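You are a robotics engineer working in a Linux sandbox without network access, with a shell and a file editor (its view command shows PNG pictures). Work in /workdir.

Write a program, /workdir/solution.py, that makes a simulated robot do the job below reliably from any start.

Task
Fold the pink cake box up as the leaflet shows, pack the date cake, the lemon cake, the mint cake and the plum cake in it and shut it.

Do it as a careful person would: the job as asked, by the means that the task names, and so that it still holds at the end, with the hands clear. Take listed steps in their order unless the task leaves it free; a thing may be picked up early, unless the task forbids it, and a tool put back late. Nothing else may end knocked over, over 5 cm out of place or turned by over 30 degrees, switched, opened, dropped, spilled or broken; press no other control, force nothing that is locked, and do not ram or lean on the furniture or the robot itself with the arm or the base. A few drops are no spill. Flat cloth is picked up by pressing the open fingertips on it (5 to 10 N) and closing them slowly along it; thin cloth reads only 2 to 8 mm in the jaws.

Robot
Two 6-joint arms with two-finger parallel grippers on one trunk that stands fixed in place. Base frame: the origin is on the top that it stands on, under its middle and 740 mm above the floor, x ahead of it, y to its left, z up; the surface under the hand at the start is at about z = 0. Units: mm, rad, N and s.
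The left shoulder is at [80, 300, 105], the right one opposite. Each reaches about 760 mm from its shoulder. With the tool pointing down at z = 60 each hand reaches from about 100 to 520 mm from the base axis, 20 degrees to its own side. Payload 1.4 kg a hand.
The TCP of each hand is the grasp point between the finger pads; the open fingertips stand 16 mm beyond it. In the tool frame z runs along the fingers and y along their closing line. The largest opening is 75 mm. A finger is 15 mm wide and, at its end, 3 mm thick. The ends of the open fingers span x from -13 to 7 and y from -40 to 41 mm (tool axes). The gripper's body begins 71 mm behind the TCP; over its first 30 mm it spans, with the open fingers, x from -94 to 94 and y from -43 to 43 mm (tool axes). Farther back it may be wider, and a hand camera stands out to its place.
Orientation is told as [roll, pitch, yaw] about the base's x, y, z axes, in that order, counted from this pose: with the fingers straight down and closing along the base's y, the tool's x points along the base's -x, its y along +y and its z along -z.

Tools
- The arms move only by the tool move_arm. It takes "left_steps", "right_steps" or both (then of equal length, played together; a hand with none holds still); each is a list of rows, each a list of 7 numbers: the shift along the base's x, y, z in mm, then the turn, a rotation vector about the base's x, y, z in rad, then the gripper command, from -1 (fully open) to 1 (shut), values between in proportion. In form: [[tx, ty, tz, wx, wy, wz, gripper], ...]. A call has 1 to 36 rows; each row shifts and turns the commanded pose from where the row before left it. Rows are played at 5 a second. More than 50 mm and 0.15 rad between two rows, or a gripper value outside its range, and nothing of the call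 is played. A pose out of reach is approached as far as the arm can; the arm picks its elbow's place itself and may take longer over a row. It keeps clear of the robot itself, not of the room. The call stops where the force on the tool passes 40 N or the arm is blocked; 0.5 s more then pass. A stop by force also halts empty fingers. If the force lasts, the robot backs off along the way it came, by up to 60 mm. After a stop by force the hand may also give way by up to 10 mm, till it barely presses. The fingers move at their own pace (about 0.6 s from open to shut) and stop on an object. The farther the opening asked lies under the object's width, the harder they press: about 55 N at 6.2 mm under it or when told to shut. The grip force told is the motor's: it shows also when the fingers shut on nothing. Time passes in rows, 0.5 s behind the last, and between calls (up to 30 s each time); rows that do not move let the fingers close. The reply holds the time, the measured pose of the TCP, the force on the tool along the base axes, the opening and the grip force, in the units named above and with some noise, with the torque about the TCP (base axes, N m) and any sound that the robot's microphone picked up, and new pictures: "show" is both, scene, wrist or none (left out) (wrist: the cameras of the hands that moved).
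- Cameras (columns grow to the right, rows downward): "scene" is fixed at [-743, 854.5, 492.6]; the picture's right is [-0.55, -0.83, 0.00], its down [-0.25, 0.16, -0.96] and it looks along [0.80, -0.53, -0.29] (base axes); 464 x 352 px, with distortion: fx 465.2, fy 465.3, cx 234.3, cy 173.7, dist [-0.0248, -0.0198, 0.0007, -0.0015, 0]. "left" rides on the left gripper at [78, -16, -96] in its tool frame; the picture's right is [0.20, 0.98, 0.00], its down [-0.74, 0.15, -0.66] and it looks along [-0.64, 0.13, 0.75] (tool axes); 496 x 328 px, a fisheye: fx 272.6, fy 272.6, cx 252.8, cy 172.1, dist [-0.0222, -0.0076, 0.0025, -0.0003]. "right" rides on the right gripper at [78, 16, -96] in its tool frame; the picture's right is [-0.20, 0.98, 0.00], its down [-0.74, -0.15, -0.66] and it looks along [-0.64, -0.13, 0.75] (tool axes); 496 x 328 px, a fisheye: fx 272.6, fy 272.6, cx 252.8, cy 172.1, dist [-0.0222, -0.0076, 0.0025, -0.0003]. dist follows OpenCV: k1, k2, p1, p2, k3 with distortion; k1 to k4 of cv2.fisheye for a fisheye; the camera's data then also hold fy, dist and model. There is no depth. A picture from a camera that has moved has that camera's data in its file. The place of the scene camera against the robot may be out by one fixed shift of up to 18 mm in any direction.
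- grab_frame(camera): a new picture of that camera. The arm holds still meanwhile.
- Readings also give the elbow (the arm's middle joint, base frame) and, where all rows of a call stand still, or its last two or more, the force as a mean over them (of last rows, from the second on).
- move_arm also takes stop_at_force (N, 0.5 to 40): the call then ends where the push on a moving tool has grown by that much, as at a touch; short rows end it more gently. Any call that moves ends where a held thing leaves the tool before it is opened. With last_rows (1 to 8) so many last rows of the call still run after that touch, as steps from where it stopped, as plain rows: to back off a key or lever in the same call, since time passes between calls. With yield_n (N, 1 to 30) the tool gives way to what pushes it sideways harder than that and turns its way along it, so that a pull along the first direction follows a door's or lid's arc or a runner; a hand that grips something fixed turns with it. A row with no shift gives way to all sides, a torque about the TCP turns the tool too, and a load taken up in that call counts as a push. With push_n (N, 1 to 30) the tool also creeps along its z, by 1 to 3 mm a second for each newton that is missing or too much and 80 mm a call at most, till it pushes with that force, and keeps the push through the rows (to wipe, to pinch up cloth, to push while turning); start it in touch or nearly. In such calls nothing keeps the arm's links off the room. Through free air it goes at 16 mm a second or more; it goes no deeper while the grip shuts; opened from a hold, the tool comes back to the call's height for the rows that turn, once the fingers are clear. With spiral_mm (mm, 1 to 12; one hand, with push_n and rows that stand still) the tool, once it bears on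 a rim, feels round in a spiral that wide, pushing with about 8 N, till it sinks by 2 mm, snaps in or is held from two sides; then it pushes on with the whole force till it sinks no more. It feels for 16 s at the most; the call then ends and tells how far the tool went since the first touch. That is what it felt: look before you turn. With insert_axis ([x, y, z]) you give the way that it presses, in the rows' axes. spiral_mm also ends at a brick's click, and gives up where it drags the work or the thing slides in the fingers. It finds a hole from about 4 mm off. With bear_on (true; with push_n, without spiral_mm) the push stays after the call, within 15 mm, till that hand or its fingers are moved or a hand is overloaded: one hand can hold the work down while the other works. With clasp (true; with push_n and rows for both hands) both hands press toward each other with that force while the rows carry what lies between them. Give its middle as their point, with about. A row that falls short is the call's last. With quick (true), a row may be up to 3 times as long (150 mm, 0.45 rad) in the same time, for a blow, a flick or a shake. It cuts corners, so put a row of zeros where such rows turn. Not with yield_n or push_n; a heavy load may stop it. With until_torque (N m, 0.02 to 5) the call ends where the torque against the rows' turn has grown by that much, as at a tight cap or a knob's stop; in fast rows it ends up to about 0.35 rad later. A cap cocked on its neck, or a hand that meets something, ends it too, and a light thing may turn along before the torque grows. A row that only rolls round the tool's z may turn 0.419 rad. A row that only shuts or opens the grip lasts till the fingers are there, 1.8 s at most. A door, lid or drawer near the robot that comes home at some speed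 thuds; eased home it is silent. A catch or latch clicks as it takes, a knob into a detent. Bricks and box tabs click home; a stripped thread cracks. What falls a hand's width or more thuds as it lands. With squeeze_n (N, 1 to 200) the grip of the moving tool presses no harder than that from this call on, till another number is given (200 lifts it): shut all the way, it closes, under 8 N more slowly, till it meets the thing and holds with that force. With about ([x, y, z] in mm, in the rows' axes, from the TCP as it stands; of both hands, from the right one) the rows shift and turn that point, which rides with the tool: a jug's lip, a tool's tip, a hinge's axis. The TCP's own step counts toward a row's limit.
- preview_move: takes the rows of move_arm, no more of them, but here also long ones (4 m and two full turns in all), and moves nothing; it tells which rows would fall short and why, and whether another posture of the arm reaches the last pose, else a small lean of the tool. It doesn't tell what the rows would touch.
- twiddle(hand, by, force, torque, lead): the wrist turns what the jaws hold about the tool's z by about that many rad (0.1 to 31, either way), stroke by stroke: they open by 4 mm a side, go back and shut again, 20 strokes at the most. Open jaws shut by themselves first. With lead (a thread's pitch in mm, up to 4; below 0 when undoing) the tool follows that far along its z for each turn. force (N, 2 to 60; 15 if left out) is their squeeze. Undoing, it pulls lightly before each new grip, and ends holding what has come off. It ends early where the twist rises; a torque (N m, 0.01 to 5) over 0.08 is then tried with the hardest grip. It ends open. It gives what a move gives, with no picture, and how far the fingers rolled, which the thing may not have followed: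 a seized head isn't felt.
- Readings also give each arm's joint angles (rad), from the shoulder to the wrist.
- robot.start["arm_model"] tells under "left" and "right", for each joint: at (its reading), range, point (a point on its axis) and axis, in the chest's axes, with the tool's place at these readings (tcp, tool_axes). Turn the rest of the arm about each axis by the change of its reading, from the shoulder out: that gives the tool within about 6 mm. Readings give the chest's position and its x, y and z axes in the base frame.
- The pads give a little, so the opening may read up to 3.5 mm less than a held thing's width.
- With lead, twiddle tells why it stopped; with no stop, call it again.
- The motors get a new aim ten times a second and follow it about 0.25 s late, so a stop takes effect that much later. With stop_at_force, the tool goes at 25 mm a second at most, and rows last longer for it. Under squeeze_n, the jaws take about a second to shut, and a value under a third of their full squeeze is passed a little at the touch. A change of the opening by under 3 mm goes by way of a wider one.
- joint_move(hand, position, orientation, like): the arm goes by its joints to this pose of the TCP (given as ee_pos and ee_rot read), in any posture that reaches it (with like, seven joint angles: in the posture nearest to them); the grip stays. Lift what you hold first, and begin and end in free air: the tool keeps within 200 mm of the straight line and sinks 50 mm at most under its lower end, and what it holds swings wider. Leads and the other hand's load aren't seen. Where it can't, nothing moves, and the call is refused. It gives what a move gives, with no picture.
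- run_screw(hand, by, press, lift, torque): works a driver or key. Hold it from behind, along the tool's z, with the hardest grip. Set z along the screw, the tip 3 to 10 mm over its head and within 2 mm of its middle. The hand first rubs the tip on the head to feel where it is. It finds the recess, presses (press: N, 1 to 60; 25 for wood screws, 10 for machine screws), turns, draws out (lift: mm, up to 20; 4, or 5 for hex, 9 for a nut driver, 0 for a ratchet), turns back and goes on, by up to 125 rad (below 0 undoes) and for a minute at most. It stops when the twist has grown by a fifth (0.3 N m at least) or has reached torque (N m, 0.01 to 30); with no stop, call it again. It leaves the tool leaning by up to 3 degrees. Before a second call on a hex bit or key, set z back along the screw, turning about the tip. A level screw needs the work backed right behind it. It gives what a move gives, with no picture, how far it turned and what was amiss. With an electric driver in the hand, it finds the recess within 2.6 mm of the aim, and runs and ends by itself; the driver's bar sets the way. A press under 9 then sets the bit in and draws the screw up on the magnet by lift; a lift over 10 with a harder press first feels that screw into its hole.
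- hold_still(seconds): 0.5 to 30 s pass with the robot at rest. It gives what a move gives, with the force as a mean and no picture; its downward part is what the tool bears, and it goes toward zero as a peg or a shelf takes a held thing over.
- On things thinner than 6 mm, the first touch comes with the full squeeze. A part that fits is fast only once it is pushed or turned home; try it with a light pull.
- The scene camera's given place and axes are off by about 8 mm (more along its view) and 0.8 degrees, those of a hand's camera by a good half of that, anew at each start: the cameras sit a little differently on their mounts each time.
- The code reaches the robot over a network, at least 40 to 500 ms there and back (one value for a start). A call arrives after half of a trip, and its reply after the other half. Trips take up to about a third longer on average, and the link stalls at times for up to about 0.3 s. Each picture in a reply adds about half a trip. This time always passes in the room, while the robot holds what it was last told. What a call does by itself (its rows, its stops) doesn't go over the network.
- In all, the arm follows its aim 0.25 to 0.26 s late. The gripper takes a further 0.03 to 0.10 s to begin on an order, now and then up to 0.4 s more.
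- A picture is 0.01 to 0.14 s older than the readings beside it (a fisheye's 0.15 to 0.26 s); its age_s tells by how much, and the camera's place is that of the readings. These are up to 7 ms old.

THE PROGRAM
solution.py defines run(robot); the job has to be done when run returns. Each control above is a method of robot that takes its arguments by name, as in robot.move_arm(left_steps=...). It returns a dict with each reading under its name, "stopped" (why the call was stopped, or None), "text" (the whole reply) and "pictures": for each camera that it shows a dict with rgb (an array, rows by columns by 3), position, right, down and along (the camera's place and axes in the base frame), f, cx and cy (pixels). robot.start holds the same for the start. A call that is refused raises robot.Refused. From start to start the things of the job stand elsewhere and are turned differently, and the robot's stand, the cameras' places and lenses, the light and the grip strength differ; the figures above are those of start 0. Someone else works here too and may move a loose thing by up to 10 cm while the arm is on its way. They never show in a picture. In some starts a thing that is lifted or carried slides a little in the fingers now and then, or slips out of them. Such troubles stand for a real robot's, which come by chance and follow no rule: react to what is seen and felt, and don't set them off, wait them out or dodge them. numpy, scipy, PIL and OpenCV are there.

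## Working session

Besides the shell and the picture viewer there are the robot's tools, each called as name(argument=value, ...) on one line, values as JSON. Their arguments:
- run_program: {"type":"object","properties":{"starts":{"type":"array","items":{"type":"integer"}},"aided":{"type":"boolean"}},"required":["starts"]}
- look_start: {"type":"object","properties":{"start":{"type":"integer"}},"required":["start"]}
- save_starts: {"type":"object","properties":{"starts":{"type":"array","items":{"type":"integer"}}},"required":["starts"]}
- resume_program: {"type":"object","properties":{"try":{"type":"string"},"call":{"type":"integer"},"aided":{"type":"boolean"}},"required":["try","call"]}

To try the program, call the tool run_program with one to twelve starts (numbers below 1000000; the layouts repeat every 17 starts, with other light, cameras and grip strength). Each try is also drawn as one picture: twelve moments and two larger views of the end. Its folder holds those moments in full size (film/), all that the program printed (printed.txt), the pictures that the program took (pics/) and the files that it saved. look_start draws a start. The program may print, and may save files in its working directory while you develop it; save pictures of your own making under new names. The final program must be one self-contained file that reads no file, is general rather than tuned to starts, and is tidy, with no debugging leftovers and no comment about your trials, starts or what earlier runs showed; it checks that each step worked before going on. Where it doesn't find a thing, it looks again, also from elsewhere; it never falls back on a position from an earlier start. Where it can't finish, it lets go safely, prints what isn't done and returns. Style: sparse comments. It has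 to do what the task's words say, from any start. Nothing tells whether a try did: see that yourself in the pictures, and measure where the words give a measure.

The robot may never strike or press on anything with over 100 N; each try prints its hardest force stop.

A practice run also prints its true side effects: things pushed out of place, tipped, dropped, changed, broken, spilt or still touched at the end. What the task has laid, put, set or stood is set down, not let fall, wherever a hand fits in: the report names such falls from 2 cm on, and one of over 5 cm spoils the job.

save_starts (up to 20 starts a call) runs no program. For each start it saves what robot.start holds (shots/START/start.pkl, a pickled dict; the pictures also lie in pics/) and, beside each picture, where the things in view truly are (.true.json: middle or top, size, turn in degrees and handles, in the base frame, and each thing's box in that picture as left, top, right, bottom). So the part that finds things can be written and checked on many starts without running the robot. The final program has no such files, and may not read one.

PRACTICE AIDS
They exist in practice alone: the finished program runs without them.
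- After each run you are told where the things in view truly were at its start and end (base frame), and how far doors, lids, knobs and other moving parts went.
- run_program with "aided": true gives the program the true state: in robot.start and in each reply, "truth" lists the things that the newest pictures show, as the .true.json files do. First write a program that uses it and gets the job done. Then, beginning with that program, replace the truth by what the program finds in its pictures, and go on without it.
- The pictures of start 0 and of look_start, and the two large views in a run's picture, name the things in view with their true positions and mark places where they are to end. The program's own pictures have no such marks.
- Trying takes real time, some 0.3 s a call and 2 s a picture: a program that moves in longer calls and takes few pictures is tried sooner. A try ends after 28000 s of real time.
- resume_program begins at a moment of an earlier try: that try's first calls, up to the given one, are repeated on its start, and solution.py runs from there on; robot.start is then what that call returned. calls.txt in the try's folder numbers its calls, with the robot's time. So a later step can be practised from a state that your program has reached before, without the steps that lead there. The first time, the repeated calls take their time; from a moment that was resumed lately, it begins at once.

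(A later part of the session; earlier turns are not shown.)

View /workdir/view/a.png

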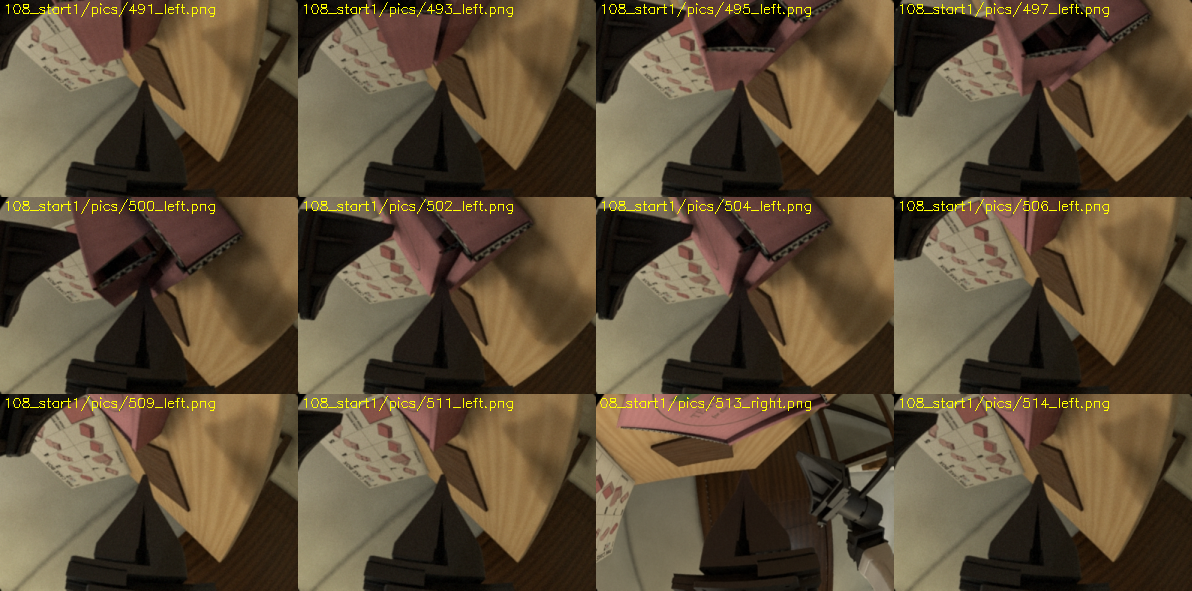

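```bash
cd /workdir && wc -l src/*.py && cat src/LIB && cat src/kin.py src/cam.py src/box.py src/arms.py
```

```text
  211 src/arms.py
   64 src/box.py
   62 src/cakes.py
   68 src/cam.py
  110 src/dev.py
  174 src/hands.py
  156 src/job.py
  170 src/kin.py
  212 src/plan.py
   61 src/prim.py
  119 src/room.py
  238 src/see.py
    4 src/t1.py
   37 src/t2.py
   46 src/t3.py
  279 src/ways.py
 2011 total
kin cam box arms room see plan ways cakes hands job
import re
import time
from itertools import product

import numpy as np
import cv2
from scipy import ndimage
from scipy.optimize import least_squares
from scipy.spatial import ConvexHull
from scipy.spatial.transform import Rotation

DEG = np.pi / 180
X, Y, Z = np.eye(3)
DOWN = np.diag([-1.0, 1.0, -1.0])
SIGN = {'left': 1, 'right': -1}
OTHER = {'left': 'right', 'right': 'left'}


def vec(*v):
    return np.array(v, float)


def unit(v):
    v = np.asarray(v, float)
    return v / np.linalg.norm(v)


def wrap(a):
    return (a + np.pi) % (2 * np.pi) - np.pi


def rot(v):
    return cv2.Rodrigues(np.asarray(v, float))[0]


def rotvec(R):
    return Rotation.from_matrix(R).as_rotvec()


def pose(p=(0, 0, 0), R=None):
    T = np.eye(4)
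    T[:3, 3] = p
    if R is not None:
        T[:3, :3] = R
    return T


def inv(T):
    return pose(-T[:3, :3].T @ T[:3, 3], T[:3, :3].T)


def apply(T, p):
    return np.asarray(p, float) @ np.swapaxes(T[..., :3, :3], -1, -2) + (T[:3, 3] if T.ndim == 2 else T[..., None, :3, 3])


def turn_about(point, v):
    R = rot(v)
    return pose(point - R @ point, R)


def frame(z, y):
    z = unit(z)
    y = unit(y - z * np.dot(y, z))
    return np.column_stack([np.cross(y, z), y, z])


def blend(A, B, s):
    R = rot(s * rotvec(B[:3, :3] @ A[:3, :3].T)) @ A[:3, :3]
    return pose(A[:3, 3] + s * (B[:3, 3] - A[:3, 3]), R)


def flat(x, y, yaw):
    T = np.tile(np.eye(4), np.shape(yaw) + (1, 1))
    T[..., 0, 0] = T[..., 1, 1] = np.cos(yaw)
    T[..., 0, 1], T[..., 1, 0], T[..., 0, 3], T[..., 1, 3] = -np.sin(yaw), np.sin(yaw), x, y
    return T


def heading(T):
    return np.arctan2(T[..., 1, 0], T[..., 0, 0])


def dot(a, b):
    return np.einsum('...i,...i', a, b)


def norm(a):
    return np.sqrt(dot(a, a))


Q_LO = vec(-2.58, -1.535, 0.30, -1.535, 0.035, -2.059)
Q_HI = vec(3.01, 2.059, 3.054, 1.535, 3.106, 2.059)
UPPER, FORE, FORE_RISE, WRIST, HAND, HAND_OFFSET = 264.0, 245.0, 60.0, 74.0, 166.3, 44.0
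FOOT = {side: vec(60, 300 * s, 105) for side, s in SIGN.items()}
STIFFNESS = vec(80, 80, 80, 10, 10, 10) * 1000
UNREAD_GIVE = 0.115
FRICTION_LAG = vec(0.4, 0.65, 0.65, 0.45, 0.5, 0.45) * DEG


def forward(side, q):
    """Tool poses, joint points and joint axes for any array of joint angles."""
    s = SIGN[side]
    q = np.moveaxis(np.asarray(q, float), -1, 0)[..., None]
    out = np.cos(q[0]) * X - s * np.sin(q[0]) * Y
    across = np.cos(q[0]) * Y + s * np.sin(q[0]) * X

    def link(angle):
        return np.sin(angle) * out + np.cos(angle) * Z

    fore, last = q[1] + q[2], q[1] + q[2] + q[3]
    shoulder = FOOT[side] + 20 * out
    elbow = shoulder + UPPER * link(q[1])
    wrist = elbow + FORE * link(fore) + FORE_RISE * link(fore - np.pi / 2)
    hand = wrist + WRIST * link(last)
    up = link(last - np.pi / 2)
    z = np.sin(q[4]) * link(last) - s * np.cos(q[4]) * across
    level = s * np.cos(q[4]) * link(last) + np.sin(q[4]) * across
    x = -np.cos(q[5]) * up - s * np.sin(q[5]) * level
    y = np.cos(q[5]) * level - s * np.sin(q[5]) * up
    T = np.zeros(z.shape[:-1] + (4, 4))
    T[..., :3, :] = np.stack([x, y, z, hand + HAND * z + HAND_OFFSET * x], -1)
    T[..., 3, 3] = 1
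    return (T, np.stack([shoulder - 20 * out, shoulder, elbow, wrist, hand, hand], -2),
            np.stack([0 * z - s * Z, across, across, across, s * up, -s * z], -2))


def inverse(side, T):
    """Joint angles for tool poses and their least distance (rad) from a limit; negative if out of reach."""
    s = SIGN[side]
    x, y, z, p = np.moveaxis(T[..., :3, :], -1, 0)
    hand = p - HAND * z - HAND_OFFSET * x - FOOT[side]
    az = np.arctan2(hand[..., 1], hand[..., 0])
    cos, sin = np.cos(az)[..., None], np.sin(az)[..., None]
    out, across = cos * X + sin * Y, cos * Y - sin * X
    pitch = np.pi / 2 - np.arctan2(dot(z, out), -z[..., 2])
    swing = np.arcsin(np.clip(dot(z, across), -1, 1))
    up = out * np.sin(pitch)[..., None] + Z * np.cos(pitch)[..., None]
    roll = np.arctan2(dot(y, up), -dot(x, up))
    r, h = dot(hand, out) - 20 - WRIST * np.cos(pitch), hand[..., 2] + WRIST * np.sin(pitch)
    fore, d = np.hypot(FORE, FORE_RISE), np.hypot(r, h)
    bend = np.arccos(np.clip((d * d - UPPER ** 2 - fore ** 2) / (2 * UPPER * fore), -1, 1))
    q2 = np.arctan2(r, h) - np.arctan2(fore * np.sin(bend), UPPER + fore * np.cos(bend))
    q3 = bend + np.arctan2(FORE_RISE, FORE)
    q = np.stack([-s * az, q2, q3, pitch - q2 - q3 + np.pi / 2, np.pi / 2 + s * swing, -s * roll], -1)
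    return q, np.minimum(np.minimum(q - Q_LO, Q_HI - q).min(-1), (UPPER + fore - 1 - d) / 50)


def jacobian(side, q, point=None):
    T, points, axes = forward(side, q)
    point = T[..., :3, 3] if point is None else point
    return np.concatenate([np.cross(axes, point[..., None, :] - points), axes], -1)


def read_pose(reply, side):
    return pose(reply[side + '_ee_pos'], Rotation.from_euler('xyz', reply[side + '_ee_rot']).as_matrix() @ DOWN)


def sag(side, q):
    """How far the hand's weight bends the joints beyond their readings."""
    return jacobian(side, q, apply(forward(side, q)[0], vec(-40, 0, -125)))[:, 2] * -14 * UNREAD_GIVE / STIFFNESS


def climb(score, start, spread, rounds=9, tries=400, keep=12):
    """Random search that narrows round by round; score takes rows of values and the width of the search (1 at first)."""
    rng, pool = np.random.default_rng(0), np.atleast_2d(start)
    for width in 0.62 ** np.arange(rounds):
        pool = np.vstack([pool, rng.choice(pool, tries) + rng.normal(size=(tries, pool.shape[1])) * spread * width])
        scores = score(pool, width)
        pool = pool[np.argsort(-scores)[:keep]]
    return pool[0], scores.max()


class View:
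    """One picture with its lens and the camera's place as read."""

    def __init__(self, pic):
        self.rgb = np.asarray(pic['rgb'])
        self.h, self.w = self.rgb.shape[:2]
        self.f = vec(pic['f'], pic.get('fy', pic['f']))
        self.c = vec(pic['cx'], pic['cy'])
        self.fisheye = pic.get('model') == 'fisheye'
        self.k = np.array(pic.get('dist', np.zeros(5)), float)
        u, _, vt = np.linalg.svd(np.column_stack([pic['right'], pic['down'], pic['along']]))
        self.T = pose(pic['position'], u @ vt)

    def _bend(self, x, y):
        k, r2 = self.k, x * x + y * y
        gain = 1 + r2 * (k[0] + r2 * (k[1] + r2 * k[4]))
        return (x * gain + 2 * k[2] * x * y + k[3] * (r2 + 2 * x * x),
                y * gain + k[2] * (r2 + 2 * y * y) + 2 * k[3] * x * y)

    def _gain(self, angle):
        k, a2 = self.k, angle * angle
        return 1 + a2 * (k[0] + a2 * (k[1] + a2 * (k[2] + a2 * k[3])))

    def pixels(self, p):
        """Pixels of points given in the camera's frame; far outside the picture where unseen."""
        x, y, z = np.moveaxis(np.asarray(p, float), -1, 0)
        r = np.hypot(x, y) + 1e-9
        angle = np.arctan2(r, z)
        if self.fisheye:
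            s = angle * self._gain(angle) / r
            uv = np.stack([x * s, y * s], -1)
        else:
            z = np.maximum(z, 1e-3)
            uv = np.stack(self._bend(x / z, y / z), -1)
        return np.where((angle < (1.5 if self.fisheye else 0.95))[..., None], uv * self.f + self.c, -1e4)

    def project(self, p, T=None):
        return self.pixels(apply(inv(self.T if T is None else T), p))

    def rays(self, uv):
        u, v = np.moveaxis((np.asarray(uv, float) - self.c) / self.f, -1, 0)
        if self.fisheye:
            angle = r = np.hypot(u, v) + 1e-9
            for _ in range(5):
                angle = r / self._gain(angle)
            return np.stack([u / r * np.sin(angle), v / r * np.sin(angle), np.cos(angle)], -1)
        x, y = u, v
        for _ in range(5):
            bx, by = self._bend(x, y)
            x, y = x + u - bx, y + v - by
        d = np.stack([x, y, np.ones_like(x)], -1)
        return d / np.linalg.norm(d, axis=-1, keepdims=True)

    def on_level(self, uv, z, T=None):
        T = self.T if T is None else T
        d = self.rays(uv) @ T[:3, :3].T
        return T[:3, 3] + d * ((z - T[2, 3]) / np.minimum(d[..., 2:], -1e-3))

    def inside(self, uv, rim=2):
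        return (uv[..., 0] > rim) & (uv[..., 0] < self.w - 1 - rim) & (uv[..., 1] > rim) & (uv[..., 1] < self.h - 1 - rim)


def sample(image, uv):
    grid = np.asarray(uv, np.float32)
    out = cv2.remap(image, grid.reshape(len(grid), -1, 2), None, cv2.INTER_LINEAR)
    return out.reshape(grid.shape[:-1] + image.shape[2:])


CARD = 3.0


def both_ways(half):
    return half + [(x, -y) for x, y in half[::-1]]


def blank_panels():
    """name: (parent, point on its crease, direction away from the parent, outline), all in the flat blank."""
    panels = {
        'base': (None, (0, 0), (1, 0), both_ways([(-86.5, 81.5), (86.5, 81.5)])),
        'front': ('base', (86.5, 0), (1, 0), both_ways([(86.5, 82.8), (134, 82.8)])),
        'top': ('front', (134, 0), (1, 0), both_ways([(134, 79.5), (141.5, 79.5)])),
        'inner': ('top', (141.5, 0), (1, 0), both_ways([(141.5, 79.5), (185.5, 77)])),
        'back': ('base', (-86.5, 0), (-1, 0), both_ways([(-135, 81.5), (-86.5, 81.5)])),
        'lid': ('back', (-135, 0), (-1, 0), both_ways([(-297, 77.5), (-135, 77.5)])),
        'tuck': ('lid', (-297, 0), (-1, 0), both_ways([(-337, 60), (-297, 71)])),
    }
    for s, mark in (1, '+'), (-1, '-'):
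        for name, parent, point, out, outline in (
                ('side', 'base', (0, 81.5), (0, 1), [(-83, 81.5), (-83, 129.5), (83, 129.5), (83, 81.5)]),
                ('fear', 'side' + mark, (83, 106), (1, 0), [(83, 83.5), (83, 128), (125, 128), (141, 118), (141, 83.5)]),
                ('bear', 'side' + mark, (-83, 106), (-1, 0), [(-138, 83.5), (-138, 118), (-122, 128), (-83, 128), (-83, 83.5)]),
                ('wing', 'lid', (-216, 77.5), (0, 1), [(-289, 77.5), (-274, 116), (-184, 116), (-165, 107), (-150, 96), (-142, 85), (-140.5, 77.5)])):
            panels[name + mark] = (parent, (point[0], s * point[1]), (out[0], s * out[1]), [(x, s * y) for x, y in outline][::s])
    return panels


PANELS = blank_panels()


def panel_frames(angles):
    """Where each panel's points of the flat blank lie in the box's frame; angles in degrees."""
    frames = {None: np.eye(4)}
    for name, (parent, point, out, _) in PANELS.items():
        frames[name] = frames[parent] @ turn_about(vec(*point, CARD / 2), angles.get(name, 0) * DEG * vec(out[1], -out[0], 0))
    return frames


def crease(name, along=0.0):
    """Frame on the table under a crease of the flat blank, y away from the parent panel."""
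    _, point, out, _ = PANELS[name]
    R = frame(Z, vec(*out, 0))
    return pose(vec(*point, 0) + along * R[:, 0], R)


def rim_points(angles, step=45):
    frames, points = panel_frames(angles), []
    for name, (*_, outline) in PANELS.items():
        corners = np.array([(x, y, CARD / 2) for x, y in outline])
        for a, b in zip(corners, np.roll(corners, 1, 0)):
            points += list(apply(frames[name], np.linspace(a, b, int(norm(b - a) / step) + 1, endpoint=False)))
    return np.unique(np.round(np.array(points) / 4), axis=0) * 4


def raised_panels(angles):
    return [name for name, F in panel_frames(angles).items() if F[2, 2] < 0.99 or F[2, 3] > 5]


def carried(name):
    """A panel and all that hang on it."""
    return [name] + [panel for child in PANELS if PANELS[child][0] == name for panel in carried(child)]


TIP = vec(1.3, 0, 16)
WIDE = 75.0


class Trouble(Exception):
    """A step did not go as planned."""


class Slip(Trouble):
    """The jaws have lost what they held."""


class Barred(Trouble):
    """The robot has held an arm back from itself."""


class Way:
    """Waypoints of a fingertip (finger 1 or -1 along the tool's y, 0 for the middle), each with the force it is to exert."""

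    def __init__(self, R=None, opening=0.0, finger=0, points=()):
        self.points, self.cost, self.style = list(points), 0.0, None
        self.last = self.points[-1] if self.points else dict(R=R, opening=opening, finger=finger, shut=False, speed=30.0)

    def __getitem__(self, part):
        return Way(points=self.points[part])

    def offered(self, style, cost=0.0):
        self.style, self.cost = style, cost
        return self

    def keys(self):
        """The few waypoints that stand for all of them."""
        spots = np.array([np.r_[apply(tool_pose(w), -80 * Z), w['p'], 3 * w['force']] for w in self.points])
        chosen, gaps = [0], norm(spots - spots[0])
        while gaps.max() > 28:
            chosen.append(gaps.argmax())
            gaps = np.minimum(gaps, norm(spots - spots[chosen[-1]]))
        return Way(points=[self.points[i] for i in sorted(chosen)])

    def to(self, p=None, force=(0, 0, 0), **changes):
        self.last = dict(self.last, force=vec(*force), **changes)
        if p is not None:
            self.last['p'] = vec(*p)
        self.points.append(self.last)
        return self

    def placed(self, T, extra=0.0):
        R = T[:3, :3]
        return Way(points=[dict(w, p=apply(T, w['p']), R=R @ w['R'], force=R @ w['force'] + extra) for w in self.points])

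    def poses(self):
        return np.array([tool_pose(w) for w in self.points])

    def openings(self):
        return np.array([w['opening'] for w in self.points])


def joined(*ways):
    return Way(points=[w for way in ways for w in way.points])


def tool_pose(w):
    return pose(w['p'] - w['R'] @ (TIP + Y * w['finger'] * w['opening'] / 2), w['R'])


def waypoint(T, opening, finger=0):
    return Way(T[:3, :3], opening, finger).to(apply(T, TIP + Y * finger * opening / 2)).last


def row_between(A, B):
    return np.r_[B[:3, 3] - A[:3, 3], rotvec(B[:3, :3] @ A[:3, :3].T)]


class Arm:
    """One soft arm: keeps track of its commanded pose and leads it so that the fingertip goes where it should."""

    def __init__(self, robot, side, belief):
        self.robot, self.side, self.belief, self.reply = robot, side, belief, robot.start
        self.other, self.asked, self.view = None, self.opening, View(robot.start['pictures'][side])
        self.seat = self.mount = inv(self.read) @ self.view.T
        self.forget()

    def forget(self):
        self.command, self.lead = self.read, np.zeros(6)
        self.at = waypoint(self.T, self.opening)

    @property
    def read(self):
        return read_pose(self.reply, self.side)

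    def bent(self, read):
        """The joint angles at a pose as read, with the bending that the motors do not sense."""
        q = inverse(self.side, read)[0]
        return q + sag(self.side, q) - UNREAD_GIVE * (inverse(self.side, self.command)[0] - q)

    @property
    def q(self):
        return self.bent(self.read) + self.belief.offsets(self.side)

    @property
    def T(self):
        return forward(self.side, self.q)[0]

    @property
    def opening(self):
        return self.reply[self.side + '_opening']

    @property
    def force(self):
        return -vec(*self.reply[self.side + '_ft_force'])

    @property
    def miss(self):
        return self.tip(self.at['finger']) - self.at['p']

    def tip(self, finger=0):
        return apply(self.T, TIP + Y * finger * self.opening / 2)

    def follow(self, way, **options):
        fine = []
        for index, w in enumerate(way.points):
            a = dict(waypoint(tool_pose(self.at), self.at['opening'], w['finger']), force=self.at['force'])
            turn = rotvec(w['R'] @ a['R'].T)
            n = int(max(norm(w['p'] - a['p']) / w['speed'], norm(turn) / 0.13, norm(w['force'] - a['force']) / 6,
                        abs(w['opening'] - a['opening']) / 20)) + 1
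            s, drop = 0, max(a['p'][2] - w['p'][2], 1e-3)
            while s < 0.999:
                gentle = max(3.5, 0.5 * (a['p'][2] - s * drop - 10))
                s = min(s + 1 / n, s + gentle / drop, 1)
                fine.append(dict(w, index=index, R=rot(s * turn) @ a['R'], **{k: a[k] + s * (w[k] - a[k]) for k in ('p', 'opening', 'force')}))
            self.at = w
        q = inverse(self.side, np.array([tool_pose(w) for w in fine]))[0]
        J = jacobian(self.side, q, np.array([w['p'] for w in fine]))[..., :3]
        load = dot(J, np.array([w['force'] for w in fine])[:, None]) / STIFFNESS
        try:
            self.play(q, load, [0 if w['shut'] else w['opening'] for w in fine], **options)
        finally:
            self.rest = way[fine[self.reached]['index']:]

    def settle(self):
        """Adds to the force until the fingertip stands where it should; returns what was added."""
        before = self.at['force']
        for _ in range(3):
            if norm(self.miss) < 2.5:
                break
            J = jacobian(self.side, self.q, self.at['p'])[:, :3]
            more = np.linalg.solve(J.T @ (J / STIFFNESS[:, None]), -self.miss)
            self.follow(Way(points=[dict(self.at, force=self.at['force'] + more * min(1, 4 / norm(more)))]))
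        return self.at['force'] - before

    def swing(self, postures, opening, **options):
        """Straight in joint space through the postures."""
        q = [inverse(self.side, tool_pose(self.at))[0], *postures]
        self.at = waypoint(forward(self.side, q[-1])[0], opening)
        self.play(np.array(q[1:]), np.zeros((len(postures), 6)), [opening] * len(postures), **options)
        self.regain()

    def play(self, postures, loads, openings, **options):
        rows, commands, ends = [], [self.command], []
        before, aim = self.q, inverse(self.side, self.command)[0]
        for q, load, opening in zip(postures, loads, openings):
            self.lead = np.clip(self.lead + (q - before) * 3, -FRICTION_LAG, FRICTION_LAG)
            goal = q - self.belief.offsets(self.side) - sag(self.side, q) + (1 + UNREAD_GIVE) * load + self.lead
            goal = np.clip(goal, Q_LO + 0.01, Q_HI - 0.01)
            goal[2] = max(goal[2], 0.36)
            if abs(opening - self.asked) > 3.3 or opening in (0, WIDE):
                self.asked = opening
            n = 1
            while True:
                chain = [commands[-1], *forward(self.side, np.linspace(aim, goal, n + 1)[1:])[0]]
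                steps = np.array([row_between(A, B) for A, B in zip(chain, chain[1:])])
                excess = max(norm(steps[:, :3]).max() / 46, norm(steps[:, 3:]).max() / 0.147)
                if excess <= 1:
                    break
                n = max(n + 1, int(n * excess))
            rows += [[*map(float, step), float(np.clip(1 - 2 * self.asked / WIDE, -1, 1))] for step in steps]
            commands += chain[1:]
            before, aim, self.reached = q, goal, len(ends)
            ends.append(len(rows))
        for i in range(0, len(rows), 36):
            start = self.read
            self.reply = self.robot.move_arm(**{self.side + '_steps': rows[i:i + 36]}, **options)
            refusal = re.search(r'row (\d+): (the arm would meet[^;]*); short by ([\d.]+) mm', self.reply['text'])
            self.other.reply = self.reply
            if self.reply['stopped']:
                row = re.search(r'row (\d+)', self.reply['stopped'])
                self.reached = np.searchsorted(ends, i + int(row[1] if row else 1))
                self.forget()
                self.other.forget()
                raise (Slip if 'left the tool' in self.reply['stopped'] else Trouble)(f'the {self.side} arm was {self.reply["stopped"]}')
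            if refusal:
                k, force = i + int(refusal[1]), self.at['force']
                self.forget()
                self.command = blend(commands[k], commands[k - 1], min(float(refusal[3]) / (norm(vec(*rows[k - 1][:3])) + 0.1), 1))
                self.at = dict(self.at, force=force)
                raise Barred(f'on the {self.side}, {refusal[2]}')
            self.track(commands[i], commands[min(i + 36, len(rows))], start)

    def track(self, first, last, start):
        """The robot may have dropped a loaded command before the call; the motors' torque tells."""
        wrench = np.r_[self.force, -1000 * vec(*self.reply[self.side + '_moment'])]
        q = inverse(self.side, self.read)[0]
        felt = forward(self.side, q + jacobian(self.side, q) @ wrench / STIFFNESS)[0][:3, 3]
        dropped = pose(last[:3, 3] - first[:3, 3] + start[:3, 3], last[:3, :3] @ first[:3, :3].T @ start[:3, :3])
        self.command = dropped if norm(felt - last[:3, 3]) > 25 + norm(felt - dropped[:3, 3]) else last

    def regain(self):
        """In free air the readings tell where the command lies."""
        self.command = forward(self.side, inverse(self.side, self.read)[0] + self.lead)[0]
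```

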